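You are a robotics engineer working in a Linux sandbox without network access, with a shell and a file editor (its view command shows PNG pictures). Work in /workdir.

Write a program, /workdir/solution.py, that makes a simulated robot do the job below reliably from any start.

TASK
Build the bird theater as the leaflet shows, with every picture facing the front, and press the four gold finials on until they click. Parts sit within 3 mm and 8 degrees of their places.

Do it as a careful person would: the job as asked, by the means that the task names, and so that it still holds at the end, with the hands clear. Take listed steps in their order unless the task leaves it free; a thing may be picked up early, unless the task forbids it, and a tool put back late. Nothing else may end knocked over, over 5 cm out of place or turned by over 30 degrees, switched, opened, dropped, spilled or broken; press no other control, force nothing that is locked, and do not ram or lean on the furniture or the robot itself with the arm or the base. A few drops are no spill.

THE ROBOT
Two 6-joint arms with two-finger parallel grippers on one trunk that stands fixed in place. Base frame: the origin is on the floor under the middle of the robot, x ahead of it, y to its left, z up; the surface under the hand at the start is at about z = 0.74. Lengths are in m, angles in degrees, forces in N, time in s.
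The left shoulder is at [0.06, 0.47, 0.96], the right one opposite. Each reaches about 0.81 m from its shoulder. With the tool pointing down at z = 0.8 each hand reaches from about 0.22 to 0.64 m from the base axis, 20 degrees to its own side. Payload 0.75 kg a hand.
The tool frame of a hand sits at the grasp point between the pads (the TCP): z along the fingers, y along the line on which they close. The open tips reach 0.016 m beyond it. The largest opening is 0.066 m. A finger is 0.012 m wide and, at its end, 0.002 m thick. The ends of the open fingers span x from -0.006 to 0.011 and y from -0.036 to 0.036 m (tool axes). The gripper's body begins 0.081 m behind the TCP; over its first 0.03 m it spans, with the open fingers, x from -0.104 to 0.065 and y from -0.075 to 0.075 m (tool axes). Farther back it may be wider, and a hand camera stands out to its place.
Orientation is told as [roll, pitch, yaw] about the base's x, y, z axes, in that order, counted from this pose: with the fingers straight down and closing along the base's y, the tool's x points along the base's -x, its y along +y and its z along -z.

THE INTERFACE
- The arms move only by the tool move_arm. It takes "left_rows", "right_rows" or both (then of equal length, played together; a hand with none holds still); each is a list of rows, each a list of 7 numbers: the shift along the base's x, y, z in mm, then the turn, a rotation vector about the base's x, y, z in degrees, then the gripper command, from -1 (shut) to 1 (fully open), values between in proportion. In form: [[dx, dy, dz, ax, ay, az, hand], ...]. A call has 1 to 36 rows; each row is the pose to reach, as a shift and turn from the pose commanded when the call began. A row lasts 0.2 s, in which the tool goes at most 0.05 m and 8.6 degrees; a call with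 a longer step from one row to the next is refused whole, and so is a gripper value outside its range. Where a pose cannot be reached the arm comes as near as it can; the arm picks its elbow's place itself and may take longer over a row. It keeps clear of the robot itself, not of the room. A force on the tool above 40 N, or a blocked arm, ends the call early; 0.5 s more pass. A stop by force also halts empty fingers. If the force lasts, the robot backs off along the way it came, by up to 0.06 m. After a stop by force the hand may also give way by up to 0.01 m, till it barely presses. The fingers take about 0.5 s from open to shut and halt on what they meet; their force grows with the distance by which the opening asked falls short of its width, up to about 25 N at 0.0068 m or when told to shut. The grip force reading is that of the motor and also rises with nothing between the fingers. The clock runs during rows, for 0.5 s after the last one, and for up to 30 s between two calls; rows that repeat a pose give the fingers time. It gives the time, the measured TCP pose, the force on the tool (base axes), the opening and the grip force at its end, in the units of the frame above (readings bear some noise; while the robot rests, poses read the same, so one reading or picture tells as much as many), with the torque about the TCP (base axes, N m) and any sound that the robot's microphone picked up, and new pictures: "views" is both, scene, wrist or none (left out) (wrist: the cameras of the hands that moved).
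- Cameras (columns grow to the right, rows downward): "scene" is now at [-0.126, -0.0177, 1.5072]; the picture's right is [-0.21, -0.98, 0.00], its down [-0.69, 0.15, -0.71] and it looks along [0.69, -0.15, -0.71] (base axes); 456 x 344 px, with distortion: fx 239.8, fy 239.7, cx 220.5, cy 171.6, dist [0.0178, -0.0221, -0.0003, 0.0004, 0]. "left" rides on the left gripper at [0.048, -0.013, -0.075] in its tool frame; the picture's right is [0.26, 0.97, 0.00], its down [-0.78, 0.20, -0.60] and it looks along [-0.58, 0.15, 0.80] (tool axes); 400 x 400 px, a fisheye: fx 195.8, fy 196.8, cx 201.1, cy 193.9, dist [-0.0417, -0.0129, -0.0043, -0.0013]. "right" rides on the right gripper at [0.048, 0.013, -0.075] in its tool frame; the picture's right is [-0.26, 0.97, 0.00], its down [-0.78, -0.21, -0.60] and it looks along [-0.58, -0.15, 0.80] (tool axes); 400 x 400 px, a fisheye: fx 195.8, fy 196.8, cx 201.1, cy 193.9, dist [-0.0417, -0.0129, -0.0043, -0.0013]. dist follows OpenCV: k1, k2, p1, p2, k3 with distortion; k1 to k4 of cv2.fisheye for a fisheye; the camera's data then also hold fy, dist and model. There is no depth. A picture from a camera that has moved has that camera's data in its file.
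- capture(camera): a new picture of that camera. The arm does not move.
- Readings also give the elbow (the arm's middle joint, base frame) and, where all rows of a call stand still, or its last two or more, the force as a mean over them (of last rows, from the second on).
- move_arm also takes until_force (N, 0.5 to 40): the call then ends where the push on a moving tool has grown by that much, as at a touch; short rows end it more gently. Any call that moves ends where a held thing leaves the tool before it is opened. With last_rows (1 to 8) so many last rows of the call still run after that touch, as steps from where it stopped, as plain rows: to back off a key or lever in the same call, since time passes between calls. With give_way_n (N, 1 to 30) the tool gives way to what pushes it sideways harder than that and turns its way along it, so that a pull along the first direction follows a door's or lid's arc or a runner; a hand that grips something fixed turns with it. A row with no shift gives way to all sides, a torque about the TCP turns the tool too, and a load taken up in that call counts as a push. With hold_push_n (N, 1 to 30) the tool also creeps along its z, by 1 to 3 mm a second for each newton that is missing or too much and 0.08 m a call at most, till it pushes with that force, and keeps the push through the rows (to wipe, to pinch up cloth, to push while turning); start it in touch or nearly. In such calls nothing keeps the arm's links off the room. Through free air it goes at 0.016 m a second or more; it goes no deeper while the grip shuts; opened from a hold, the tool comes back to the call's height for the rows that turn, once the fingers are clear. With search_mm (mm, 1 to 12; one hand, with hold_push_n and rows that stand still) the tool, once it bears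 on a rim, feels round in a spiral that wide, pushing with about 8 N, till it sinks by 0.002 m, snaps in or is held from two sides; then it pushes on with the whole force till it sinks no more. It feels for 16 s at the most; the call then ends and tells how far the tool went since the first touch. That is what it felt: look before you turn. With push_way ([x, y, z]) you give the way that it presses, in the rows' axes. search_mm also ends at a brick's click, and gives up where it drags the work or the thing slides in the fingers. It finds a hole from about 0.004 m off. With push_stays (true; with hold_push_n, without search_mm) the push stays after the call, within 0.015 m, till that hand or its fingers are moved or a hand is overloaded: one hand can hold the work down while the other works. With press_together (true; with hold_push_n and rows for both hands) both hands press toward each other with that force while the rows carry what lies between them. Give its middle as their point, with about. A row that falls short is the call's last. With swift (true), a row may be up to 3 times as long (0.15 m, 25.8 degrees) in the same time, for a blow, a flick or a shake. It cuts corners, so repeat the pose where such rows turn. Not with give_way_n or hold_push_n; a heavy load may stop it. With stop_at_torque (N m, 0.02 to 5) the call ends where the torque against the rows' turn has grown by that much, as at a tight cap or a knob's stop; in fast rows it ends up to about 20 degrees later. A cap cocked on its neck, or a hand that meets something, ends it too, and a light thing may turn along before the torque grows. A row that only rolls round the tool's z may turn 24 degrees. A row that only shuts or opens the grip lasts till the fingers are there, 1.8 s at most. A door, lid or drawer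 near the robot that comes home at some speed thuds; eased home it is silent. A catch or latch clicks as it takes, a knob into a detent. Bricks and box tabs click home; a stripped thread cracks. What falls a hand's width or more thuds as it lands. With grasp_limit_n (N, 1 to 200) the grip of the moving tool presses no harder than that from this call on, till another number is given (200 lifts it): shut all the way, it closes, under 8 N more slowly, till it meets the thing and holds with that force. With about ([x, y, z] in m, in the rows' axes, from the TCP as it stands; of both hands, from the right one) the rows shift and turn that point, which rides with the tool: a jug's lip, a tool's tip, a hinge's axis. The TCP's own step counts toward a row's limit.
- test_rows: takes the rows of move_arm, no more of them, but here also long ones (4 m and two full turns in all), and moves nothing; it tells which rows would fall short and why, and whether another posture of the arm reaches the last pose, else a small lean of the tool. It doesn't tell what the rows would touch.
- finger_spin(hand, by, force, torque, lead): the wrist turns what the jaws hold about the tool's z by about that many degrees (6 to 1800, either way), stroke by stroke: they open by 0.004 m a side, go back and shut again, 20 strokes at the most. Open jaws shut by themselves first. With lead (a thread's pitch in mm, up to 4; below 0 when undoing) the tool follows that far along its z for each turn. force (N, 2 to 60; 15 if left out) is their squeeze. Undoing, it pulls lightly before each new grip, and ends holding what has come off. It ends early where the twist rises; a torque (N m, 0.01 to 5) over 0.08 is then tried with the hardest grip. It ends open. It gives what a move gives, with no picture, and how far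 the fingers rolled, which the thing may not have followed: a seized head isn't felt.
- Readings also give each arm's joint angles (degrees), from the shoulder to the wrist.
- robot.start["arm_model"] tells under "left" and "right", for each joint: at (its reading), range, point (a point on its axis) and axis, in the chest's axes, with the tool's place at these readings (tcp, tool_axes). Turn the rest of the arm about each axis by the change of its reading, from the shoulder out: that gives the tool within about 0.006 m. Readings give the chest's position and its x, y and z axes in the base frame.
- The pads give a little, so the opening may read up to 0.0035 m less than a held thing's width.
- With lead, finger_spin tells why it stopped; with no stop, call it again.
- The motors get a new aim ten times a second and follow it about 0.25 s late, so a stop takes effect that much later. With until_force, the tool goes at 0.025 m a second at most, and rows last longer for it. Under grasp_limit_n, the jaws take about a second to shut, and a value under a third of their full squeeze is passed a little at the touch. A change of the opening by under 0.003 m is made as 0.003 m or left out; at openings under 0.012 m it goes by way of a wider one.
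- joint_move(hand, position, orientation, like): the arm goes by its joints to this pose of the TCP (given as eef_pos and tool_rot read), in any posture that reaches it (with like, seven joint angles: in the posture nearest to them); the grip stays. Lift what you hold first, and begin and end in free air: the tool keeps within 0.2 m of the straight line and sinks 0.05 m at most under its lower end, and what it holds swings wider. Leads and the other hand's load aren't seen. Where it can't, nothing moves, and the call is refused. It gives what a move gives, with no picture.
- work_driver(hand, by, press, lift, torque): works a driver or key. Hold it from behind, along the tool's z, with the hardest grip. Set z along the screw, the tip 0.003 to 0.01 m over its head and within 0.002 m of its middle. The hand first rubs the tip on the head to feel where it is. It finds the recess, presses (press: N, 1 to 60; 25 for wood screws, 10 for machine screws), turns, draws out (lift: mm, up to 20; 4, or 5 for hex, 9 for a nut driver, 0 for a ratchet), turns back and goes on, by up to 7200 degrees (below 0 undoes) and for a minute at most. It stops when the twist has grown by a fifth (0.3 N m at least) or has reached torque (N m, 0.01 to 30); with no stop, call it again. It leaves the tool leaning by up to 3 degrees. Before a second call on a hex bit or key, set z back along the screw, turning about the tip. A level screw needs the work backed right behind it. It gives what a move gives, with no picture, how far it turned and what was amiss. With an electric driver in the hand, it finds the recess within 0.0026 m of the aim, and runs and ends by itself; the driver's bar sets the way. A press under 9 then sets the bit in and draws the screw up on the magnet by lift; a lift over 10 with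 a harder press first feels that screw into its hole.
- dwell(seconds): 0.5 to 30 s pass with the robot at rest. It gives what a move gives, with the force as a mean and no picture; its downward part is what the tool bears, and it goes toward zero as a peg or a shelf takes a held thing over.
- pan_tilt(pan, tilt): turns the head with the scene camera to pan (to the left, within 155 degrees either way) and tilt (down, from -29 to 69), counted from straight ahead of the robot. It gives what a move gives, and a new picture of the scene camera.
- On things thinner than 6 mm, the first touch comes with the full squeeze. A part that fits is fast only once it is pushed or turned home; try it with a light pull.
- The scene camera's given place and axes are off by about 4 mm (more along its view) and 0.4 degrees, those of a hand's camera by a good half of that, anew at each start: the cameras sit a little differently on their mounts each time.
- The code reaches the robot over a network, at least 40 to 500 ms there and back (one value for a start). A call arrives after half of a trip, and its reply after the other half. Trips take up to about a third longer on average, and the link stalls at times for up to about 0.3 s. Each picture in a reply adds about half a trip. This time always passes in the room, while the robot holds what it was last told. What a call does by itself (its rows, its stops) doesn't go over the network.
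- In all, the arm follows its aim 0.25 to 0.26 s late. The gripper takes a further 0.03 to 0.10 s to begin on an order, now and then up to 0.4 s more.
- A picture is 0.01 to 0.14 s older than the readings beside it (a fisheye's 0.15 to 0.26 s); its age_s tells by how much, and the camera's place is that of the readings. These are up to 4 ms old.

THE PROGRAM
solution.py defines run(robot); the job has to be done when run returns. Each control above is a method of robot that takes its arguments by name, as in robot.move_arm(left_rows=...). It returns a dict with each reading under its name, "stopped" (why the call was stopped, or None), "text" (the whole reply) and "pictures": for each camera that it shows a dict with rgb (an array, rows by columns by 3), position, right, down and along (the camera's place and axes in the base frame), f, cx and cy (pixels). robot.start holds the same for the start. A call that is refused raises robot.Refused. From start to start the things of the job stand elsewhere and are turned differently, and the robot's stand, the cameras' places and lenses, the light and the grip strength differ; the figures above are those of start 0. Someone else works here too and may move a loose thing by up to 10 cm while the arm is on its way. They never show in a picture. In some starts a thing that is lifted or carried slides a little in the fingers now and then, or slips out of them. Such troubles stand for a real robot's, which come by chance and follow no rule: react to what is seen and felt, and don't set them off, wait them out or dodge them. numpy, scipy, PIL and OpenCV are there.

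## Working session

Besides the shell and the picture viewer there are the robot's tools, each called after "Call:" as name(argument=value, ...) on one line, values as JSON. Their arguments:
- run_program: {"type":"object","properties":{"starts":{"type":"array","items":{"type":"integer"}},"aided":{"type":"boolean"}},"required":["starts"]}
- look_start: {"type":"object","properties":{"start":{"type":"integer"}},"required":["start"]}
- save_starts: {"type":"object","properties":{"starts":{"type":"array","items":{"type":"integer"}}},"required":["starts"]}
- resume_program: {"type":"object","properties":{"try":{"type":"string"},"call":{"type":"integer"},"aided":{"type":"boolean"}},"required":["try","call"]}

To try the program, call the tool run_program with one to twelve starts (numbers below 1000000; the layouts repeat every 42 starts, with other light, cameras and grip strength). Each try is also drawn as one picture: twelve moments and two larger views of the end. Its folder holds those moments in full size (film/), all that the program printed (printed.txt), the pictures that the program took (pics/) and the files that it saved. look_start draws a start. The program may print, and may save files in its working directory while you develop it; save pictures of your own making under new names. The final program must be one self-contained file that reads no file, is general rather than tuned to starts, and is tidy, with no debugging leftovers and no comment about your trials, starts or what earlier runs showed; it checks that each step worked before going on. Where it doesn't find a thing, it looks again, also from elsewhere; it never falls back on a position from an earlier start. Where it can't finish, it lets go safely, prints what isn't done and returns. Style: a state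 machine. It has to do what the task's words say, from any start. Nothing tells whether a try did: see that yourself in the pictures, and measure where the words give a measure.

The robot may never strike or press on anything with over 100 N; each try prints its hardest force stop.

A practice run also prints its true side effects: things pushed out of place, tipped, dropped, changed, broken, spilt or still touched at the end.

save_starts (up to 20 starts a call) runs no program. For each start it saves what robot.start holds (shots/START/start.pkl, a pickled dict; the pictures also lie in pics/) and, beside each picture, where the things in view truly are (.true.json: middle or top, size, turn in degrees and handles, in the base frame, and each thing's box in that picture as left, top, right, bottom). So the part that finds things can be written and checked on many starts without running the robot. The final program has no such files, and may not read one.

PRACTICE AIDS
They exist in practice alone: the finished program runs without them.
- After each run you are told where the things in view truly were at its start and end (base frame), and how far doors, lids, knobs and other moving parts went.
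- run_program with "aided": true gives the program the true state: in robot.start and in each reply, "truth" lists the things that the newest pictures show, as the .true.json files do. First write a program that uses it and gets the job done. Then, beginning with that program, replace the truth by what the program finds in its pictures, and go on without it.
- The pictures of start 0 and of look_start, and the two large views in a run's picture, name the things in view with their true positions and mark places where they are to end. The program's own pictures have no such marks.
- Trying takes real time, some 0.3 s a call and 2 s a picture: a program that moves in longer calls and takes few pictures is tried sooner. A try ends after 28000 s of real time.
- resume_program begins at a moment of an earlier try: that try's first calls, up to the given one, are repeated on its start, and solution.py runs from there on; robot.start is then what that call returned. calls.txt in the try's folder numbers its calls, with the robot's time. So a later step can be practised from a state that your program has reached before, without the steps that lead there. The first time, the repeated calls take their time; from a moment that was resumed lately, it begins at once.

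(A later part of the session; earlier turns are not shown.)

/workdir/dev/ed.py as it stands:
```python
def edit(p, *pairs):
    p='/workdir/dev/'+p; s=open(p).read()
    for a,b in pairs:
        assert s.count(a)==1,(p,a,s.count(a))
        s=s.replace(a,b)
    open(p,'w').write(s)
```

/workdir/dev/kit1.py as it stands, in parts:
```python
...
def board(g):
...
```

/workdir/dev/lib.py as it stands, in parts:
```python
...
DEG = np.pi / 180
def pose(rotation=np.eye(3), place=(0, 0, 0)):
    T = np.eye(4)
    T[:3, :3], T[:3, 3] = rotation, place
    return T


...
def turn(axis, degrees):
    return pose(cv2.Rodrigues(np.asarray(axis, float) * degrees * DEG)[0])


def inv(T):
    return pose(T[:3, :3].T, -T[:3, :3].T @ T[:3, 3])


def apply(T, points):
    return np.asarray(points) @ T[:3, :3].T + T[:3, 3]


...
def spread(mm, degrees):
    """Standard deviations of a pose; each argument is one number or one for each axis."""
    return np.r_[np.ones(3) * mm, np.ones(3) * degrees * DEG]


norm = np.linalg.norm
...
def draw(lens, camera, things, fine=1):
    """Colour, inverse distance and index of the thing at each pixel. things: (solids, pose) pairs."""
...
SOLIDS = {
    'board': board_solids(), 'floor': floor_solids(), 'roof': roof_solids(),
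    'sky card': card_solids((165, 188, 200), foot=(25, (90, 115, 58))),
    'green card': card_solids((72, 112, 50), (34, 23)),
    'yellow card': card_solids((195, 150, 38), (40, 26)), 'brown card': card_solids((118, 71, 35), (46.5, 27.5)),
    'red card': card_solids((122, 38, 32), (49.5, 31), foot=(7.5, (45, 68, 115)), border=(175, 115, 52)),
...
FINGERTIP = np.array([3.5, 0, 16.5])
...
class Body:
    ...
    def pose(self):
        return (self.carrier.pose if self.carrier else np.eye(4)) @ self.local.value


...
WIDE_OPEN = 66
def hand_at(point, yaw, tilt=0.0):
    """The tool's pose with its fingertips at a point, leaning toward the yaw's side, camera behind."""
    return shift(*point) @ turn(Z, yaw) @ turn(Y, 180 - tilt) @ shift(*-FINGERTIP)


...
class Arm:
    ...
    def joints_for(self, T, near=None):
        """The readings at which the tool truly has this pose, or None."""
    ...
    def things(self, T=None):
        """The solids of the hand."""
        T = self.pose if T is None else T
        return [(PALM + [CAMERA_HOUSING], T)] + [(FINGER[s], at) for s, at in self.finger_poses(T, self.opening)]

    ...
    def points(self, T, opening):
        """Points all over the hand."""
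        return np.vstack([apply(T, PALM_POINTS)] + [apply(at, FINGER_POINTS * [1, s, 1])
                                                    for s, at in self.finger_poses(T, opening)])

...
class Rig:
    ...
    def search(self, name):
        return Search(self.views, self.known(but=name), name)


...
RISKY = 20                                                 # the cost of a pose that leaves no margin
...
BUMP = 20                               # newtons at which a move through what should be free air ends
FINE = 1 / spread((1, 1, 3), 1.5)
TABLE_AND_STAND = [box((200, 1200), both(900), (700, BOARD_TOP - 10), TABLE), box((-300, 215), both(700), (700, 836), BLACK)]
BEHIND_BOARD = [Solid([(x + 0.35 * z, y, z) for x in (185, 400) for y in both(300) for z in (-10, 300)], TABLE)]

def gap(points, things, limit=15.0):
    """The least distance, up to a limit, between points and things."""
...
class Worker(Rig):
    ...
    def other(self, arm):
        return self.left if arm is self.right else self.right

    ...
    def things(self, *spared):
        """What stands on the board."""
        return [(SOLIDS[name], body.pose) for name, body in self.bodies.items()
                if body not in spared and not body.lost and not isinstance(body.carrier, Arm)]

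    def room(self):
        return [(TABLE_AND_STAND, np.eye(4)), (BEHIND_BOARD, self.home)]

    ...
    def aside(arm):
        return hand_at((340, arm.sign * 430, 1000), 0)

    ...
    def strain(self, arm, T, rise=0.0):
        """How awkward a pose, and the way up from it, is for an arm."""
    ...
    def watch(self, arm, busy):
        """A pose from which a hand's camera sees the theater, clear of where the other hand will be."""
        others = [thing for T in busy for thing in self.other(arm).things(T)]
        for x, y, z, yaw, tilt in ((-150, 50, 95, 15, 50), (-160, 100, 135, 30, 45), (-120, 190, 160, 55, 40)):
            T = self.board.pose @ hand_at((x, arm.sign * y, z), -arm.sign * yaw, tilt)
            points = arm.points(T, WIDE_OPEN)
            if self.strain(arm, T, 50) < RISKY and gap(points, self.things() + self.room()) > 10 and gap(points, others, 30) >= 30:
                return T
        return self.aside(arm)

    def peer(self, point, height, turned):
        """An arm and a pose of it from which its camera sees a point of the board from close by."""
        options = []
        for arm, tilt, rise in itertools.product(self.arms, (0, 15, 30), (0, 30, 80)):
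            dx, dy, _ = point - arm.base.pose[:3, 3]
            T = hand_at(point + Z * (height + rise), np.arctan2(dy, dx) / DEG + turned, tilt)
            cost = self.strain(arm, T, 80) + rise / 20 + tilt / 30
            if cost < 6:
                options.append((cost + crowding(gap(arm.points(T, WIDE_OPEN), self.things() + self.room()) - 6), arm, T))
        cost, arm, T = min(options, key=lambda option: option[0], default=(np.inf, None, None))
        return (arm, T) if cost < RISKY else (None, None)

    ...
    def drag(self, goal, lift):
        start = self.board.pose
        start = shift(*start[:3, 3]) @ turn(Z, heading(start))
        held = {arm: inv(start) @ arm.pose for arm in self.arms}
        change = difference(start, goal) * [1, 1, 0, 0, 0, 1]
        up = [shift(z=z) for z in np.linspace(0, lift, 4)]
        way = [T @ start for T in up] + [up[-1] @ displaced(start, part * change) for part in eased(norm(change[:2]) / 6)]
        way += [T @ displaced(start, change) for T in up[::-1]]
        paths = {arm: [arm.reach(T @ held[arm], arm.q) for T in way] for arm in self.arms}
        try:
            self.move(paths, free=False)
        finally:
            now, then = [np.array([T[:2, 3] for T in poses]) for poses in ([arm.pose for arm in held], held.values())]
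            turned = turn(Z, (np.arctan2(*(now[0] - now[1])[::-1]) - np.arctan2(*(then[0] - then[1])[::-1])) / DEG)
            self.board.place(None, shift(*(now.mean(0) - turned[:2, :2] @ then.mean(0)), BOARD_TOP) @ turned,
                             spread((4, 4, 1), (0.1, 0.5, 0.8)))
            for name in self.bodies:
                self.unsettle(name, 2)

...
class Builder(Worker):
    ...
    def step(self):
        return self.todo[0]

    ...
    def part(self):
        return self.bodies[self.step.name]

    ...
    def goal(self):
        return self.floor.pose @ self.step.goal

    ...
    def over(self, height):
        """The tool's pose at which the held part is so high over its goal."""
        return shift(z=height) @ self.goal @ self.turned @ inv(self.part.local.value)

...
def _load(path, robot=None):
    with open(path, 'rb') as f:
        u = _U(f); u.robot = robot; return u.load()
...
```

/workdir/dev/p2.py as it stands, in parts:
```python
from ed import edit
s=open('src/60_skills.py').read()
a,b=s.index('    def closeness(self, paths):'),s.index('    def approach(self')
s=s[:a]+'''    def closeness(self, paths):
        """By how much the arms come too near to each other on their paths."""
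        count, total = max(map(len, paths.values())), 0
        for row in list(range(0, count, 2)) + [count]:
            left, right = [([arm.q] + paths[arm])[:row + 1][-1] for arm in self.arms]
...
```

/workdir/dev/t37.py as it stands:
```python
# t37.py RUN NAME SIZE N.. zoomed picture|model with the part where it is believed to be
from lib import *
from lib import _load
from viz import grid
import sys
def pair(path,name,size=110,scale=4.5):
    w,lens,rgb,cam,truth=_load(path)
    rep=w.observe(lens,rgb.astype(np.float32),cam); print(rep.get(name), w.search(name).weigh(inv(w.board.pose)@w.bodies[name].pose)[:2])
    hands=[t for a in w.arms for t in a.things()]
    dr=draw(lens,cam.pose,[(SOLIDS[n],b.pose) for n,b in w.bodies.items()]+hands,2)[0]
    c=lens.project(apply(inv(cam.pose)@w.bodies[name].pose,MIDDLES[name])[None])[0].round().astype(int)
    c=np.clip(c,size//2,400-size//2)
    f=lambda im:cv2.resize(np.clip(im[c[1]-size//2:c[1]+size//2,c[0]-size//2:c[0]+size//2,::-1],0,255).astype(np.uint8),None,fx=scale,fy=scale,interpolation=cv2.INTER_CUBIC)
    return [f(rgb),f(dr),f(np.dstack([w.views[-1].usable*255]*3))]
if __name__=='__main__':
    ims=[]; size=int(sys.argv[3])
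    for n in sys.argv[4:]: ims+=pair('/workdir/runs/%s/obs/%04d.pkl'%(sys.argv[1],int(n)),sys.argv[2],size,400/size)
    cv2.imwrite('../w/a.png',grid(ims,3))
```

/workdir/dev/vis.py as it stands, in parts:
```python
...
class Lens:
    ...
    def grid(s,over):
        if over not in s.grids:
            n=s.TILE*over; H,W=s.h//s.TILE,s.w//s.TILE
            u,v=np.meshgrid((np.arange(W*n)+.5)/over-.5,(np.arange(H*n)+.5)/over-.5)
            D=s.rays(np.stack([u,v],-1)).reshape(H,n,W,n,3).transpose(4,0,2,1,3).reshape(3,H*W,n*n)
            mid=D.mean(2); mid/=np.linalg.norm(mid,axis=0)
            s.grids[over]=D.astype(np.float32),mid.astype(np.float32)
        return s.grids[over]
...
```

```bash
cd /workdir/dev; export OMP_NUM_THREADS=1; cat moved.py slides.py | head -70
```

```text
import pickle, sys, numpy as np
np.set_printoptions(precision=0,suppress=True,linewidth=200)
# moved.py RUN... : things that changed place while no hand was gripping
for run in sys.argv[1:]:
    L=pickle.load(open('/workdir/runs/%s/log.pkl'%run,'rb')); print(run); prev=None
    for n,k,kw,r in L:
        if 'left_eef_pos' not in r or not r.get('truth'): continue
        T=r['truth']; grip=[s for s in('left','right') if r[s+'_finger_force']>12]
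        if prev and len(grip)<2 and len(prev[1])<2:
            for name in {t['name'] for t in T}:
                a=[np.array(t['centre'])*1000 for t in prev[0] if t['name']==name]; b=[t for t in T if t['name']==name]
                if len(a)!=len(b): continue
                for t in b:
                    c=np.array(t['centre'])*1000; d=min(a,key=lambda p:np.linalg.norm(p-c))
                    near=[s for s in grip if np.linalg.norm(np.array(r[s+'_eef_pos'])*1000-c)<75]
                    if np.linalg.norm(c-d)>6 and not near and k=='move_arm': print('  ',n,'%.0fs'%r['t'],name,d,'->',c,'yaw',t['yaw'],'tilt',t['tilt'],grip,prev[1])
        prev=(T,grip)
import pickle, sys, numpy as np
from scipy.spatial.transform import Rotation as R
np.set_printoptions(precision=1,suppress=True,linewidth=200)
# slides.py RUN... : jumps of held things relative to the tool, and things that moved by themselves
for run in sys.argv[1:]:
    L=pickle.load(open('/workdir/runs/%s/log.pkl'%run,'rb')); prev={}; print(run); lastr=None; pos={}
    for n,k,kw,r in L:
        if 'left_eef_pos' not in r or not r.get('truth'): continue
        T=r['truth']; fl=[t for t in T if t['name']=='theater floor']
        for s in ('left','right'):
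            p=np.array(r[s+'_eef_pos'])*1000; M=R.from_euler('xyz',r[s+'_tool_rot'],degrees=True).as_matrix()
            if r[s+'_finger_force']<12: prev.pop(s,None); continue
            c=[t for t in T if 'board' not in t['name'] and 'floor' not in t['name'] and 'leaflet' not in t['name']]
            if s in prev: c=[t for t in c if t['name']==prev[s][0]]
            if not c: continue
            t=min(c,key=lambda t:np.linalg.norm(np.array(t['centre'])*1000-p+[0,0,40*('card' in t['name'] or 'wall' in t['name'])]))
            rel=M.T@(np.array(t['centre'])*1000-p)
            if np.linalg.norm(rel)>75 and s not in prev: continue
            if s in prev and np.linalg.norm(rel-prev[s][1])>2.8 and r[s+'_opening']>0.0003:
                print('  ',n,'%.0fs'%r['t'],s,t['name'],'jump',M@(rel-prev[s][1]),'tilt',prev[s][2],'->',t['tilt'],'dz tool %.0f'%(p[2]-prev[s][3]),'open %.1f'%(r[s+'_opening']*1000),r['stopped'] or '')
            prev[s]=(t['name'],rel,t['tilt'],p[2])
```

```bash
cd /workdir/dev; export OMP_NUM_THREADS=1; R=$(cd ../runs; ls -d 025_* 026_*); python3 moved.py $R | cut -c1-150 | awk '/^02/{h=$0;next}{print h,$0}' | cut -c10- | head -30; python3 slides.py $R | awk '/^02/{h=$0;next}{print h,$0}' | cut -c10-150 | awk '{c[$1]++; if (c[$1]<=4) print}' | head -70
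```

```text
106    533 1383s gold finial [340. -25. 876.] -> [383. -78. 758.] yaw 13.0 tilt 86 [] ['right']
132    331 809s theater roof [ 468. -305.  792.] -> [ 468. -305.  761.] yaw -90.0 tilt 0 ['right'] ['right']
134    40 125s gold finial [ 386. -310.  758.] -> [ 375. -261.  761.] yaw -91.0 tilt 0 ['right'] ['right']
137    467 1122s gold finial [ 345. -296.  758.] -> [ 364. -371.  758.] yaw -99.0 tilt 86 [] []
138    41 134s gold finial [ 378. -304.  761.] -> [ 378. -256.  761.] yaw -90.0 tilt 0 ['right'] ['right']
138    475 1285s gold finial [ 377. -304.  761.] -> [ 378. -400.  761.] yaw -90.0 tilt 0 ['right'] []
138    490 1317s gold finial [ 377. -304.  761.] -> [ 378. -400.  761.] yaw -90.0 tilt 0 [] []
139    121 306s grooved wall [ 408. -185.  865.] -> [ 408. -186.  806.] yaw 90.0 tilt 1 ['right'] ['right']
146    422 1008s gold finial [343. -42. 865.] -> [ 349. -330.  761.] yaw -90.0 tilt 0 [] []
146    422 1008s gold finial [343. -42. 865.] -> [ 330. -379.  758.] yaw -106.0 tilt 86 [] []
151    40 117s gold finial [ 404. -326.  758.] -> [ 387. -290.  758.] yaw 16.0 tilt 86 ['right'] ['right']
152    40 120s gold finial [ 346. -283.  761.] -> [ 346. -235.  761.] yaw -90.0 tilt 0 ['right'] ['right']
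154    40 131s gold finial [ 381. -304.  761.] -> [ 381. -256.  761.] yaw -90.0 tilt 0 ['right'] ['right']
155    120 323s gold finial [ 447. -205.  761.] -> [ 417. -217.  761.] yaw -88.0 tilt 0 [] []
106    96 264s right grooved wall jump [ 2.8 -0.8 -1. ] tilt 0 -> 1 dz tool 108 open 15.2 
106    127 345s left grooved wall jump [ 0.6 -3.3 -1. ] tilt 1 -> 38 dz tool 136 open 15.2 
106    128 351s left grooved wall jump [-1.8 -5.7 -1.6] tilt 38 -> 1 dz tool -24 open 15.2 
106    173 465s left sky card jump [-2.8 -0.6  0.2] tilt 0 -> 1 dz tool 92 open 0.8 
115    145 365s left grooved wall jump [-5.3 -2.6  1.5] tilt 0 -> 1 dz tool 109 open 15.2 
115    175 431s left sky card jump [-3.2 -0.8  0.7] tilt 1 -> 2 dz tool 91 open 0.7 
115    205 498s left green hedge card jump [-4.7 -1.8  1.2] tilt 0 -> 1 dz tool 90 open 0.7 
115    233 558s left yellow leaf card jump [-3.4  0.9  0.3] tilt 0 -> 0 dz tool 90 open 0.7 
122    37 117s right purple flower cutout jump [-0.3 -1.2 -3.2] tilt 0 -> 0 dz tool 4 open 2.1 
122    151 398s left grooved wall jump [ 0.4 -3.9  3.4] tilt 1 -> 0 dz tool 107 open 15.2 
122    208 544s left green hedge card jump [ 1.3 -4.1 -0.1] tilt 0 -> 0 dz tool 93 open 0.8 
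122    237 612s left yellow leaf card jump [ 0.1 -2.5 -5. ] tilt 1 -> 1 dz tool 92 open 0.8 
128    23 85s right purple flower cutout jump [-0.9  6.4  3.3] tilt 0 -> 0 dz tool 3 open 2.3 
128    69 199s right robin cutout jump [-0.2  3.8  2.1] tilt 0 -> 0 dz tool 5 open 2.3 
128    94 265s right grooved wall jump [-1.9  3.2 -1.5] tilt 1 -> 1 dz tool 110 open 15.2 
128    125 355s left grooved wall jump [ 1.2  6.2 -5.7] tilt 1 -> 37 dz tool 136 open 15.2 
129    23 81s right purple flower cutout jump [-1.9 -2.7 -0.2] tilt 0 -> 0 dz tool 8 open 2.4 
129    143 380s left grooved wall jump [2.7 4.2 1.7] tilt 0 -> 0 dz tool 108 open 15.2 
129    204 526s left green hedge card jump [ 3.   2.9 -0.8] tilt 0 -> 0 dz tool 93 open 0.8 
129    232 590s left yellow leaf card jump [ 1.4  1.6 -2. ] tilt 0 -> 1 dz tool 94 open 0.8 
130    157 424s left grooved wall jump [-4.7 -2.6 -2.9] tilt 1 -> 1 dz tool 114 open 15.2 
130    198 532s left sky card jump [-3.1 -1.3  0.9] tilt 0 -> 1 dz tool 90 open 0.8 
130    224 594s left green hedge card jump [-3.4 -1.5  1. ] tilt 0 -> 0 dz tool 91 open 0.8 
130    251 655s left yellow leaf card jump [-2.8 -0.9  1. ] tilt 1 -> 1 dz tool 89 open 0.8 
132    24 81s right purple flower cutout jump [-2.5  0.1  2.1] tilt 0 -> 0 dz tool 2 open 2.2 
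132    71 191s right robin cutout jump [-2.8 -0.4  2.2] tilt 1 -> 1 dz tool 4 open 2.2 
132    128 337s left grooved wall jump [ 2.   0.3 -7.5] tilt 1 -> 36 dz tool 136 open 15.2 
132    129 343s left grooved wall jump [-3.2  0.5 -5.1] tilt 36 -> 3 dz tool -17 open 15.2 
134    304 786s left brown leaf card jump [-0.4  2.2  2.1] tilt 0 -> 0 dz tool 87 open 0.9 
134    333 854s left red curtain card jump [ 0.   0.9 -4.7] tilt 1 -> 0 dz tool 91 open 0.9 
134    491 1253s right gold finial jump [-3.8 -0.4 -2.8] tilt 86 -> 30 dz tool 125 open 15.4 
134    492 1256s right gold finial jump [-3.  -0.7  1.1] tilt 30 -> 5 dz tool -20 open 15.4 
135    23 80s right purple flower cutout jump [ 1.6 -2.7 -0.2] tilt 0 -> 0 dz tool 4 open 2.2 
135    47 132s right fern cutout jump [ 2.5 -2.5 -0.2] tilt 0 -> 0 dz tool 4 open 2.2 
135    92 238s right grooved wall jump [ 2.  -3.4  0.7] tilt 1 -> 1 dz tool 106 open 15.4 
135    136 342s left grooved wall jump [3.7 5.9 1. ] tilt 1 -> 0 dz tool 108 open 15.1 
137    25 81s right purple flower cutout jump [-0.8 -3.6 -0.3] tilt 1 -> 0 dz tool 6 open 2.1 
137    94 236s right grooved wall jump [  0.3   0.4 -10.4] tilt 1 -> 0 dz tool 10 open 15.3 
137    96 244s right grooved wall jump [-0.1 -3.4 -0. ] tilt 0 -> 0 dz tool 107 open 15.2 
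137    161 425s left grooved wall jump [ 4.7 -4.2 -2.6] tilt 0 -> 0 dz tool 109 open 15.2 
138    111 326s right grooved wall jump [-2.2 -1.7  1.2] tilt 0 -> 1 dz tool 109 open 15.4 
139    36 106s right purple flower cutout jump [ 0.4 -0.2 -3.6] tilt 0 -> 0 dz tool 19 open 2.1 
139    107 272s right grooved wall jump [ -1.    1.2 -20. ] tilt 1 -> 1 dz tool 17 open 15.1 
139    108 278s right grooved wall jump [-5.3 -0.   1.6] tilt 1 -> 1 dz tool 110 open 15.1 
139    221 541s left green hedge card jump [-0.7  1.2 -5.3] tilt 0 -> 1 dz tool 90 open 0.8 
142    129 400s left grooved wall jump [ 0.3  4.  -4.2] tilt 0 -> 38 dz tool 135 open 15.3 
142    130 406s left grooved wall jump [-3.2 10.6 -6.3] tilt 38 -> 0 dz tool -18 open 15.3 
142    170 513s left sky card jump [-0.3  3.2 -1.2] tilt 1 -> 1 dz tool 92 open 0.9 
142    199 589s left green hedge card jump [-0.8  6.1 -2.1] tilt 0 -> 0 dz tool 94 open 0.9 
143    44 140s right purple flower cutout jump [ 0.2 -0.5 -3.3] tilt 1 -> 2 dz tool -3 open 1.9 
143    107 296s right grooved wall jump [-1.5 -2.7  1.1] tilt 1 -> 1 dz tool 108 open 15.2 
143    150 405s left grooved wall jump [-3.3  1.5 -4.3] tilt 1 -> 1 dz tool 108 open 15.2 
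143    214 556s left green hedge card jump [-4.2  2.9  0. ] tilt 0 -> 1 dz tool 89 open 0.9 
144    143 410s left grooved wall jump [ 4.8  1.6 -1. ] tilt 1 -> 0 dz tool 111 open 15.3 
144    171 480s left sky card jump [3.8 0.5 0.2] tilt 1 -> 1 dz tool 89 open 0.8 
144    200 556s left green hedge card jump [ 5.1 -0.9 -1.4] tilt 0 -> 0 dz tool 92 open 0.8 
144    228 621s left yellow leaf card jump [ 3.5 -0.2  0.3] tilt 0 -> 0 dz tool 93 open 0.8 
146    96 241s right grooved wall jump [-1.2  3.  -0.5] tilt 0 -> 1 dz tool 110 open 15.0 
146    139 342s left grooved wall jump [ 4.   2.  -0.6] tilt 0 -> 1 dz tool 108 open 15.0 
146    168 416s left sky card jump [ 2.6  1.6 -1.2] tilt 1 -> 1 dz tool 93 open 0.7 
146    198 483s left green hedge card jump [ 3.4  1.6 -1.8] tilt 0 -> 0 dz tool 93 open 0.7 
147    96 251s right grooved wall jump [ 2.6 -1.4 -1.1] tilt 1 -> 0 dz tool 110 open 15.4 
147    138 352s left grooved wall jump [-2.7 -0.1  1.3] tilt 1 -> 1 dz tool 109 open 15.4 
147    196 494s left green hedge card jump [-2.5  1.4 -0. ] tilt 0 -> 0 dz tool 94 open 1.0 
147    355 868s right gold finial jump [ 3.8 -0.9 -1.3] tilt 0 -> 0 dz tool 109 open 15.2 
149    140 393s left grooved wall jump [-2.   4.3 -0.2] tilt 0 -> 38 dz tool 133 open 15.1 
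149    141 399s left grooved wall jump [ 0.8  8.3 -1. ] tilt 38 -> 0 dz tool -25 open 15.1 
149    183 501s left sky card jump [ 3.1  3.  -1.1] tilt 1 -> 1 dz tool 93 open 0.9 
149    213 578s left green hedge card jump [ 3.7  3.8 -1.7] tilt 0 -> 0 dz tool 92 open 0.9 
150    23 83s right purple flower cutout jump [-3.4 -3.3  0.9] tilt 0 -> 0 dz tool 0 open 2.0 
```

```bash
cd /workdir/dev; export OMP_NUM_THREADS=1; cat > t39.py <<'E'
import re,glob,numpy as np,collections
S=collections.defaultdict(list)
for r in sorted(glob.glob('../runs/02[56]_start*')):
    for l in open(r+'/out.txt'):
        if 'FITS' in l or 'REFIT' in l: fits=[float(v) for v in l.split(']')[1].split()[1:]]
        m=re.search(r"STATE choose .*finial \d \('(\w+)', (.*)\)",l)
        if m: g=[int(v) for v in m[2].split(',')]
        m=re.match(r'\[(\d+) \d+s\]   HOLD finial \d \[(.*?)\] \w+ (.*)',l)
        if m and '?' not in m[3]:
            v=np.radians(g[3:]); from scipy.spatial.transform import Rotation as R
            tilt=round(np.degrees(np.arccos(np.clip(-R.from_rotvec(v).as_matrix()[2,2],-1,1)))/15)*15*int(np.sign(R.from_rotvec(v).as_matrix()[2,0] or 1))
            S[tilt].append((max(fits),*[float(x) for x in m[3].split()],r[-3:],m[1],m[2]))
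for k in sorted(S):
    v=S[k]; a=np.array([x[:4] for x in v]); print(k,len(v),'score',np.percentile(a[:,0],[0,20,50]).round(2),'err mean',a[:,1:].mean(0).round(1),'sd',a[:,1:].std(0).round(1),'worst',[(x[4],x[5],x[1:4]) for x in sorted(v,key=lambda x:-np.linalg.norm(x[1:4]))[:2]])
print([ (k,x[0],x[4],x[5]) for k in S for x in S[k] if x[0]<.42])
E
python3 t39.py
```

```text
-105 1 score [0.61 0.61 0.61] err mean [-1.1  1.3 -0.7] sd [0. 0. 0.] worst [('106', '568', (-1.1, 1.3, -0.7))]
-75 23 score [0.21 0.3  0.38] err mean [-0.2  0.5  0.3] sd [0.9 1.4 0.5] worst [('139', '492', (1.4, -2.0, 1.0)), ('155', '456', (1.2, -1.9, 1.2))]
-60 2 score [0.32 0.35 0.38] err mean [1.2 0.7 0.1] sd [0.2 0.2 0.4] worst [('106', '414', (1.5, 0.5, -0.3)), ('106', '417', (1.0, 0.9, 0.5))]
-15 50 score [0.56 0.6  0.63] err mean [ 0.2  1.  -0.3] sd [0.5 0.7 0.5] worst [('128', '366', (0.7, 2.4, -0.5)), ('135', '357', (1.0, 2.3, -0.4))]
0 96 score [0.35 0.53 0.62] err mean [-0.3  0.3 -0.1] sd [0.6 0.5 0.6] worst [('147', '397', (-1.0, 0.6, -1.6)), ('150', '378', (-0.7, 1.4, -1.0))]
45 4 score [0.59 0.61 0.68] err mean [-1.6  1.  -2.3] sd [0.3 1.1 2.2] worst [('106', '519', (-1.9, 2.1, -5.9)), ('106', '514', (-1.1, 2.0, -2.1))]
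60 10 score [0.81 0.84 0.86] err mean [-0.4  1.5 -1.2] sd [0.6 0.6 0.5] worst [('150', '480', (-1.3, 2.4, -2.3)), ('150', '477', (-0.8, 2.3, -1.4))]
75 10 score [0.67 0.77 0.82] err mean [-0.5  1.1 -0.2] sd [0.6 0.8 0.3] worst [('115', '498', (0.4, 2.8, -0.3)), ('115', '501', (0.2, 2.2, -0.0))]
90 8 score [0.44 0.59 0.76] err mean [-0.8  1.2 -0.1] sd [0.5 0.6 0.7] worst [('143', '431', (-0.6, 1.9, -0.6)), ('122', '442', (-1.3, 1.4, 0.0))]
105 1 score [0.71 0.71 0.71] err mean [-0.7  0.9  0.5] sd [0. 0. 0.] worst [('115', '477', (-0.7, 0.9, 0.5))]
[(-60, 0.32, '106', '414'), (-75, 0.36, '137', '512'), (-75, 0.38, '137', '515'), (-75, 0.38, '139', '489'), (-75, 0.41, '139', '492'), (-75, 0.35, '146', '472'), (-75, 0.28, '154', '492'), (-75, 0.3, '154', '496'), (-75, 0.25, '154', '499'), (-75, 0.31, '154', '503'), (-75, 0.27, '154', '506'), (-75, 0.31, '154', '542'), (-75, 0.21, '154', '545'), (-75, 0.35, '155', '453'), (-75, 0.37, '155', '456'), (0, 0.41, '130', '445'), (0, 0.39, '130', '448'), (0, 0.4, '135', '424'), (0, 0.35, '135', '427')]
```

```bash
cd /workdir/dev; export OMP_NUM_THREADS=1; cat > t40.py <<'E'
from t37 import *
ims=[]
for a in sys.argv[1:]:
    r,n=a.split(':'); import glob; run=glob.glob('/workdir/runs/02*_start'+r)[-1]
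    w=_load(run+'/obs/%04d.pkl'%int(n))[0]
    for k in (int(n)-1,int(n)): ims+=pair(run+'/obs/%04d.pkl'%k,w.step.name,120 if k==int(n) else 80,2.5 if k==int(n) else 3.75)[:2]
cv2.imwrite('../w/a.png',grid(ims,4))
E
python3 t40.py 146:472 139:492 135:427 106:519 | cut -c1-150
```

```text
Traceback (most recent call last):
  File "/workdir/dev/t40.py", line 5, in <module>
    w=_load(run+'/obs/%04d.pkl'%int(n))[0]
      ^^^^^
NameError: name '_load' is not defined. Did you mean: 'float'?
```

View /workdir/w/a.png

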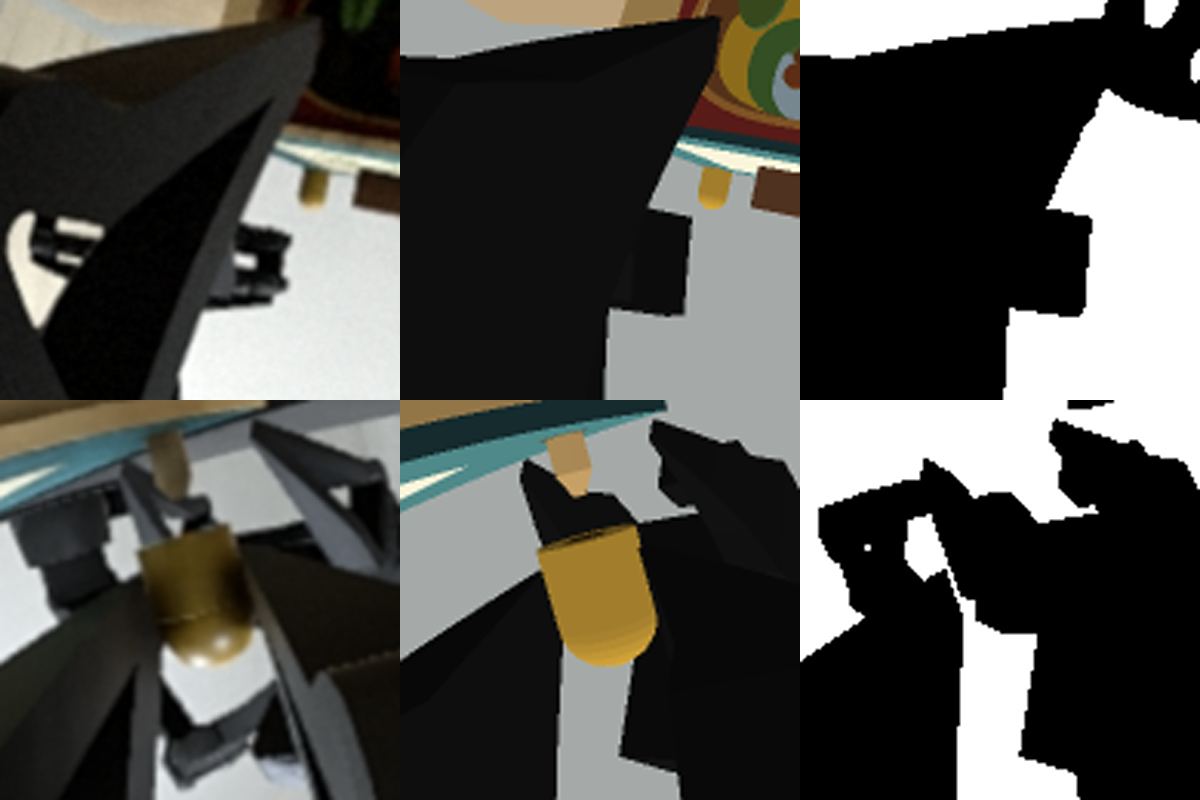

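```bash
cd /workdir/dev; export OMP_NUM_THREADS=1; sed -i '1a from lib import _load' t40.py; python3 t40.py 146:472 139:492 135:427 106:519 | sed 's/np.float[0-9]*//g' | cut -c1-150
```

```text
((0.0), (0.0)) ((0.0), (0.0))
((41.47411107700964), (0.3360731092153384)) ((108.697784), (0.087436646))
((0.0), (0.0)) ((0.0), (0.0))
((40.05740417996931), (0.40084438840492415)) ((41.881428), (0.034781232))
((3.0), (0.5948107556485674)) ((26.724903), (0.37027442))
((27.567440727816557), (0.20093370235174413)) ((345.86072), (0.29770207))Traceback (most recent call last):
  File "/workdir/dev/t40.py", line 6, in <module>
    w=_load(run+'/obs/%04d.pkl'%int(n))[0]
      ~~~~~^^^^^^^^^^^^^^^^^^^^^^^^^^^^
  File "/workdir/dev/lib.py", line 2003, in _load
    with open(path, 'rb') as f:
         ~~~~^^^^^^^^^^^^
FileNotFoundError: [Errno 2] No such file or directory: '/workdir/runs/024_start106/obs/0519.pkl'
```

View /workdir/w/a.png

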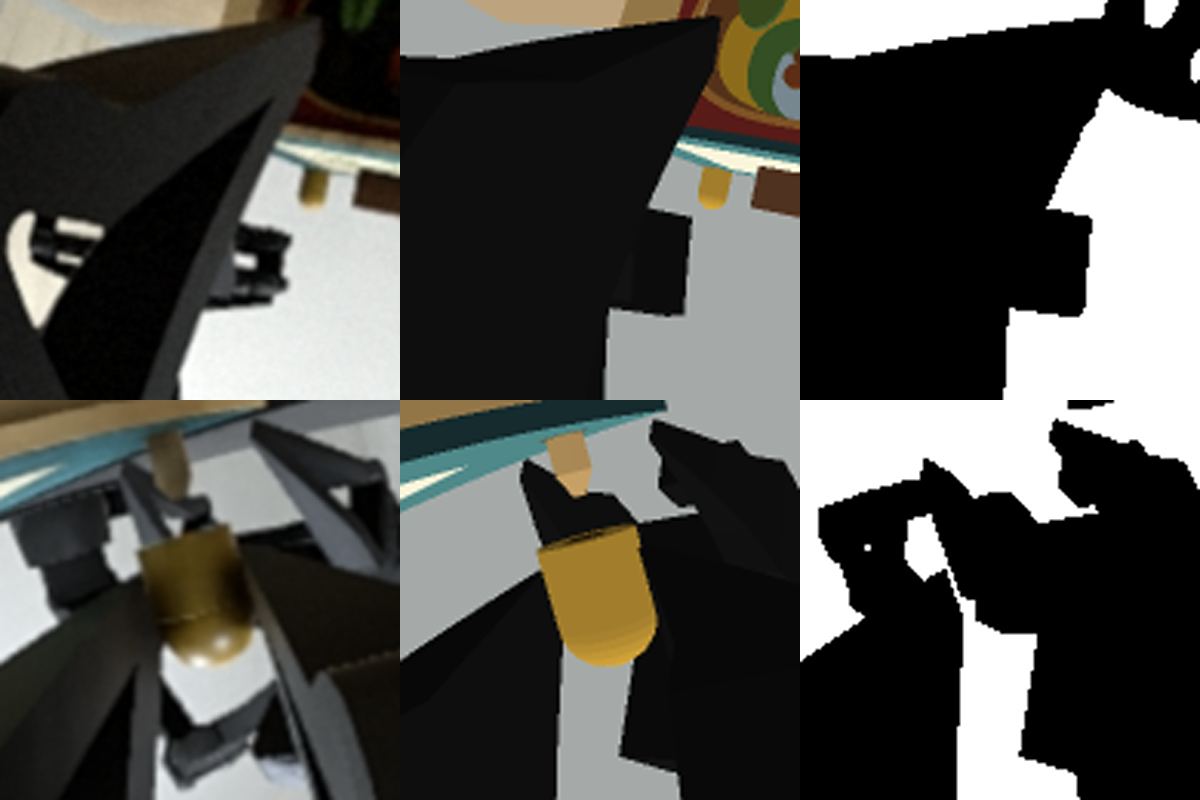

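```bash
cd /workdir/dev; export OMP_NUM_THREADS=1; sed -i "s/run=glob.glob('\/workdir\/runs\/02\*_start'+r)\[-1\]/run=sorted(glob.glob('\/workdir\/runs\/0*_start'+r))[-1]/" t40.py; python3 t40.py 146:472 139:492 135:427 106:519 | sed 's/np.float[0-9]*//g' | cut -c1-150 | tail -2
```

```text
((0.0), (0.0)) ((0.0), (0.0))
((31.160888676003488), (0.654693154273097)) ((678.75366), (0.61376756))
```

View /workdir/w/a.png

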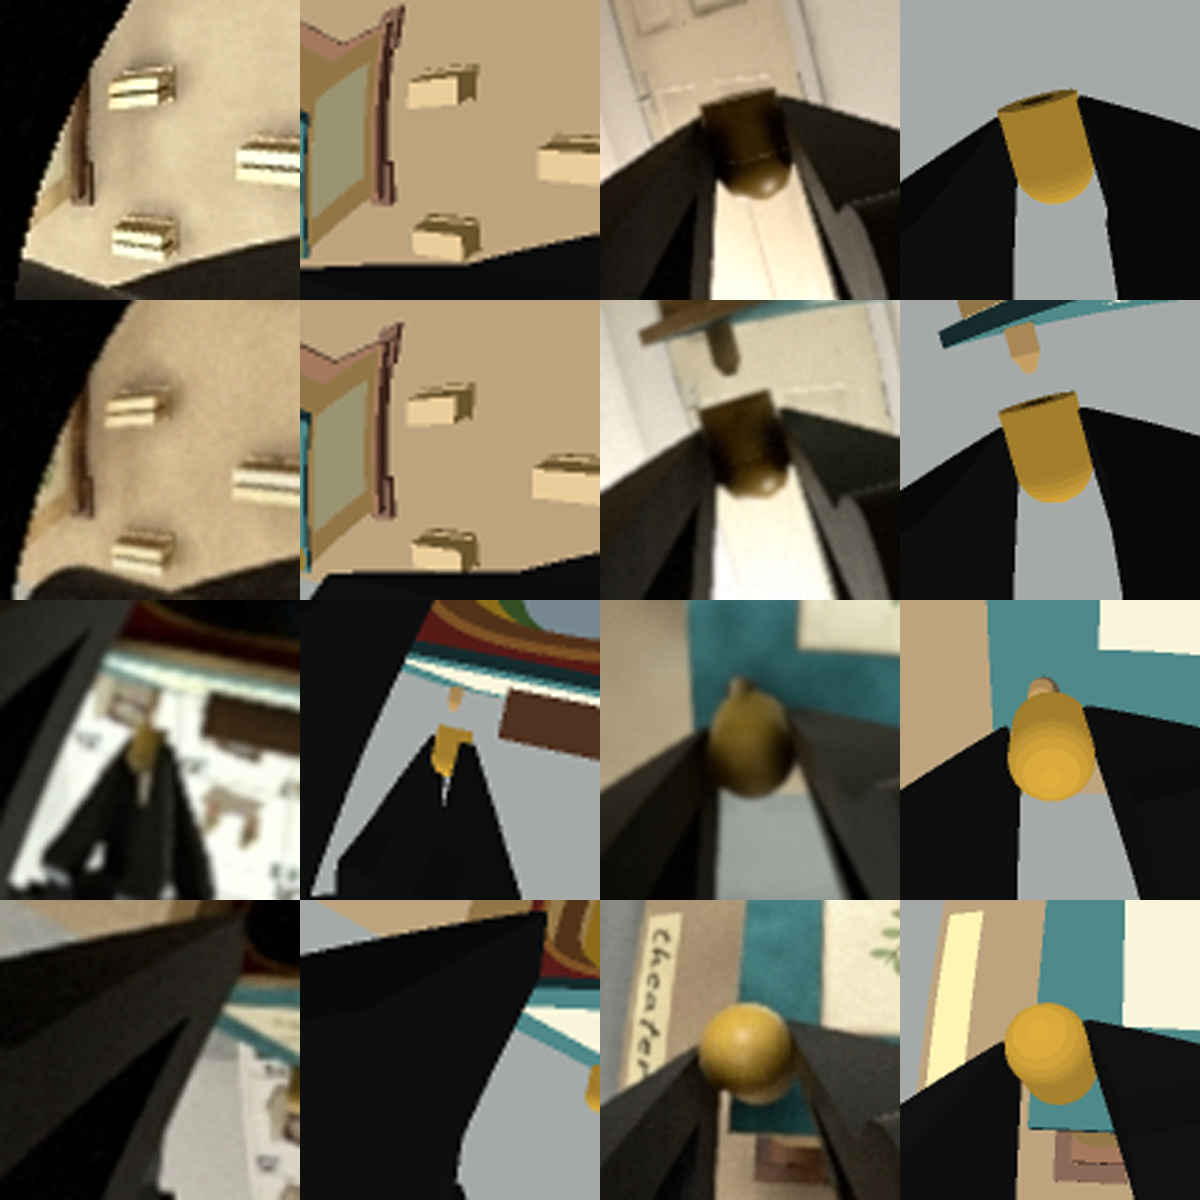

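```bash
cd /workdir/dev; export OMP_NUM_THREADS=1; cat > t41.py <<'E'
from lib import *
from lib import _load
import glob,sys
for a in sys.argv[1:]:
    r,n=a.split(':'); run=sorted(glob.glob('/workdir/runs/0*_start'+r))[-1]
    w=_load(run+'/obs/%04d.pkl'%int(n))[0]; arm=w.other(w.arm); busy=[w.over(w.step.entry+25),w.over(0)]
    print(a,w.arm.side,'board',w.board.pose[:3,3],'goal',w.step.goal[:3,3],'tool z',busy[0][:3,2])
    others=[t for T in busy for t in w.arm.things(T)]
    for x, y, z, yaw, tilt in ((-150, 50, 95, 15, 50), (-160, 100, 135, 30, 45), (-120, 190, 160, 55, 40)):
        T = w.board.pose @ hand_at((x, arm.sign * y, z), -arm.sign * yaw, tilt); points = arm.points(T, WIDE_OPEN); q=arm.joints_for(T)
        print('  ',round(w.strain(arm, T, 50),1), None if q is None else (q/DEG).round(), round(gap(points, w.things() + w.room())), round(gap(points, others, 30)))
E
python3 t41.py 146:472 139:492 154:499 106:519 135:427
```

```text
146:472 right board [ 399.23 -106.88  749.77] goal [-55. -67. 104.] tool z [ 0.69 -0.68 -0.26]
   0.2 [ -86.   39.   85.   59.   55. -106.] 11 -33
   0.1 [-83.  21. 106.  59.  40. -95.] 15 -32
   21.2 [-63.   1. 126.  20.  14. -26.] 15 30
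139:492 right board [ 408.62 -115.77  749.01] goal [-55. -67. 104.] tool z [ 0.69 -0.68 -0.25]
   0.2 [ -86.   42.   81.   62.   56. -105.] 12 -32
   0.1 [-83.  23. 103.  62.  40. -95.] 15 -32
   21.1 [-63.   4. 123.  25.  14. -27.] 15 30
154:499 right board [ 423.05 -128.9   749.55] goal [-55. -67. 104.] tool z [-0.68  0.68 -0.27]
   0.2 [ -83.   44.   76.   58.   57. -104.] 15 30
   0.1 [-79.  25.  99.  57.  41. -93.] 15 30
   0.9 [-60.   7. 118.  14.  16. -21.] 15 30
106:519 right board [392.45  42.74 749.9 ] goal [-55. -67. 104.] tool z [-0.18  0.72 -0.67]
   0.3 [ -86.   19.  124.   77.   49. -132.] 9 30
   0.2 [ -80.   -2.  139.   77.   35. -115.] 15 30
   1.0 [-43. -21. 149. -30.  16.  38.] 15 30
135:427 right board [ 423.07 -132.92  749.72] goal [ 55. -67. 104.] tool z [ 0.  0. -1.]
   0.2 [ -83.   43.   76.   57.   55. -100.] 15 30
   0.1 [-79.  25.  98.  56.  39. -89.] 15 30
   21.1 [-60.   7. 118.  11.  14. -15.] 15 30
```

```bash
cd /workdir/dev; export OMP_NUM_THREADS=1; sed -n 100,148p src/20_drawing.py | grep -n "def draw" -A14 | head -30; grep -n "def heading" -A3 src/10_geometry.py; ls ../runs/026_start154/snap | tr '\n' ' ' | cut -c1-600
```

```text
9:def draw(lens, camera, things, fine=1):
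10-    """Colour, inverse distance and index of the thing at each pixel. things: (solids, pose) pairs."""
11-    rays, middles = lens.tiles[fine]
12-    nearest, face = np.zeros(rays.shape[1:], np.float32), np.zeros(rays.shape[1:], np.int32)
13-    colours, owners = [np.array([TABLE])], [-1]
14-    tile_angle, per_tile = 0.92 * lens.TILE / lens.focal[0], rays.shape[2]
15-    for index, (solids, T) in enumerate(things):
16-        to_camera, eye = camera[:3, :3].T @ T[:3, :3], apply(inv(T), camera[:3, 3])
17-        for solid in solids:
18-            room, normals = solid.offsets - solid.normals @ eye + 1e-6, solid.normals @ to_camera.T
19-            wider = room + tile_angle * (norm(solid.middle - eye) + solid.radius)
20-            if room.min() > -6:
21-                continue
22-            tiles = np.flatnonzero(cast(middles, normals, wider)[2]) if wider.min() < 0 else np.arange(len(nearest))
23-            if not len(tiles):
68:def heading(T):
69-    return np.arctan2(T[1, 0], T[0, 0]) / DEG
70-
71-
choose_browncard_258.pkl choose_end_577.pkl choose_fern_52.pkl choose_finial1_353.pkl choose_finial1_361.pkl choose_finial1_403.pkl choose_finial1_442.pkl choose_finial1_480.pkl choose_finial1_526.pkl choose_finial1_530.pkl choose_flower_14.pkl choose_flower_28.pkl choose_greencard_201.pkl choose_redcard_288.pkl choose_robin_75.pkl choose_roof_315.pkl choose_roof_329.pkl choose_skycard_172.pkl choose_wall1_100.pkl choose_wall1_130.pkl choose_wall1_144.pkl choose_yellowcard_228.pkl engage_browncard_270.pkl engage_fern_63.pkl engage_finial1_496.pkl engage_finial1_503.pkl engage_finial1_542.pkl e
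```

```bash
cd /workdir/dev; export OMP_NUM_THREADS=1; cp lib.py lib_old.py; python3 - <<'E'
from ed import edit
edit('src/10_geometry.py',('''def heading(T):
    return np.arctan2(T[1, 0], T[0, 0]) / DEG
''','''def azimuth(vector):
    return np.arctan2(vector[1], vector[0]) / DEG


def heading(T):
    return azimuth(T[:, 0])
'''))
edit('src/60_skills.py',('''        """A pose from which a hand's camera sees the theater, clear of where the other hand will be."""
        others = [thing for T in busy for thing in self.other(arm).things(T)]
        for x, y, z, yaw, tilt in ((-150, 50, 95, 15, 50), (-160, 100, 135, 30, 45), (-120, 190, 160, 55, 40)):
            T = self.board.pose @ hand_at((x, arm.sign * y, z), -arm.sign * yaw, tilt)
''','''        """A pose that is clear of some poses of the other hand, and from which the camera sees the last of them."""
        others = [thing for T in busy for thing in self.other(arm).things(T)]
        for (x, y, z, tilt), steeper in itertools.product(LOOKOUTS, (0, 15)):
            point = apply(self.board.pose, (x, arm.sign * y, z))
            T = hand_at(point, azimuth(apply(busy[-1], FINGERTIP) - point), tilt - steeper)
'''),('''            dx, dy, _ = point - arm.base.pose[:3, 3]
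            T = hand_at(point + Z * (height + rise), np.arctan2(dy, dx) / DEG + turned, tilt)
''','''            T = hand_at(point + Z * (height + rise), azimuth(point - arm.base.pose[:3, 3]) + turned, tilt)
'''),('''            turned = turn(Z, (np.arctan2(*(now[0] - now[1])[::-1]) - np.arctan2(*(then[0] - then[1])[::-1])) / DEG)
''','''            turned = turn(Z, azimuth(now[0] - now[1]) - azimuth(then[0] - then[1]))
'''),('''FINE = 1 / spread((1, 1, 3), 1.5)
''','''FINE = 1 / spread((1, 1, 3), 1.5)
LOOKOUTS = [(-150, 50, 95, 50), (-160, 100, 135, 45), (-120, 190, 160, 40), (-20, 200, 160, 40)]     # fingertips and tilt
'''))
E
./mk e13.py; cat > t42.py <<'E'
from lib import *
from lib import _load
import glob,sys,collections
def old(self,arm,busy):
    others = [thing for T in busy for thing in self.other(arm).things(T)]
    for k,(x, y, z, yaw, tilt) in enumerate(((-150, 50, 95, 15, 50), (-160, 100, 135, 30, 45), (-120, 190, 160, 55, 40))):
        T = self.board.pose @ hand_at((x, arm.sign * y, z), -arm.sign * yaw, tilt)
        points = arm.points(T, WIDE_OPEN)
        if self.strain(arm, T, 50) < RISKY and gap(points, self.things() + self.room()) > 10 and gap(points, others, 30) >= 30: return T
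    return self.aside(arm)
def seen(w,arm,T):
    H=w.over(w.step.entry+6); arm.opening=66
    things=[(SOLIDS[w.step.name],H@w.part.local.value)]+w.things()+w.arm.things(H)+arm.things(T)
    o=draw(arm.lens,T@arm.camera.local.value,things)[2]; v,u=np.nonzero(o==0)
    return int((np.hypot(u-200,v-195)<190).sum())
def which(w,arm,T):
    p=apply(inv(w.board.pose)@T,FINGERTIP)*[1,arm.sign,1]; k=[i for i,l in enumerate(LOOKOUTS) if norm(p-l[:3])<2]
    return '%d%s'%(k[0],'s' if np.arccos(-T[2,2])/DEG<LOOKOUTS[k[0]][3]-5 else '') if k else 'A'
S=collections.defaultdict(list)
for f in sorted(glob.glob('../runs/02[56]_start*/snap/engage_*.pkl')):
    w=_load(f); arm=w.other(w.arm); busy=[w.over(w.step.entry+25),w.over(0)]
    a,b=old(w,arm,busy),w.watch(arm,busy)
    S[w.step.name[:6]].append((seen(w,arm,a),seen(w,arm,b),which(w,arm,a),which(w,arm,b),f[17:20],f.split('_')[-1][:-4]))
for k,v in S.items():
    a=np.array([x[:2] for x in v]); print(k,'old',np.percentile(a[:,0],[0,10,30,50]).round(),dict(collections.Counter(x[2] for x in v)),'new',np.percentile(a[:,1],[0,10,30,50]).round(),dict(collections.Counter(x[3] for x in v)))
print(sorted(S['finial'],key=lambda x:x[1])[:14])
E
python3 t42.py
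```

```text
brown  old [2788. 3100. 3642. 3720.] {'1': 3, '0': 21} new [2681. 2730. 3502. 3653.] {'1': 7, '0': 17}
fern old [174. 223. 304. 306.] {'1': 3, '0': 21} new [170. 180. 278. 284.] {'1': 4, '0': 15, '0s': 5}
finial old [ 0.  0.  0. 72.] {'1': 10, 'A': 11, '0': 75, '2': 4} new [ 0.  0. 71. 99.] {'1': 7, '0': 61, '3': 1, '1s': 12, '0s': 5, '2': 6, 'A': 8}
flower old [275. 321. 407. 418.] {'1': 3, '0': 21} new [386. 399. 410. 420.] {'0s': 3, '0': 21}
green  old [2837. 3126. 3554. 3582.] {'1': 3, '0': 21} new [2882. 3521. 3566. 3595.] {'0s': 2, '0': 21, '1': 1}
red ca old [2629. 3038. 3340. 3458.] {'1': 3, '0': 23} new [2494. 2552. 2640. 3626.] {'1': 9, '0': 17}
robin old [204. 232. 295. 300.] {'1': 3, '0': 21} new [202. 281. 290. 298.] {'0s': 1, '0': 21, '1': 2}
roof old [803. 820. 843. 856.] {'1': 3, '0': 21} new [829. 836. 863. 878.] {'1': 3, '0': 21}
sky ca old [3427. 3753. 4213. 4256.] {'1': 3, '0': 21} new [4169. 4199. 4237. 4287.] {'0s': 3, '0': 21}
wall 1 old [1596. 1622. 1795. 1924.] {'1': 3, '0': 21} new [3008. 3079. 3355. 3684.] {'1s': 2, '0s': 16, '1': 6}
wall 2 old [1729. 1806. 1917. 1990.] {'1': 3, '0': 22} new [3069. 3099. 3362. 3396.] {'1': 4, '0': 16, '0s': 5}
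yellow old [2827. 3132. 3621. 3642.] {'1': 3, '0': 21} new [2795. 3111. 3596. 3625.] {'1': 3, '0': 20, '0s': 1}
[(0, 0, 'A', 'A', '129', '405'), (0, 0, 'A', 'A', '132', '418'), (0, 0, 'A', 'A', '137', '430'), (0, 0, 'A', '2', '137', '512'), (207, 0, '0', 'A', '138', '459'), (0, 0, 'A', '2', '139', '489'), (0, 0, 'A', '2', '146', '472'), (0, 0, 'A', 'A', '146', '388'), (0, 0, 'A', 'A', '147', '397'), (0, 0, 'A', 'A', '149', '411'), (104, 0, '2', 'A', '152', '438'), (0, 0, 'A', '2', '155', '453'), (0, 9, '2', '2', '122', '478'), (37, 36, '1', '1', '147', '425')]
```

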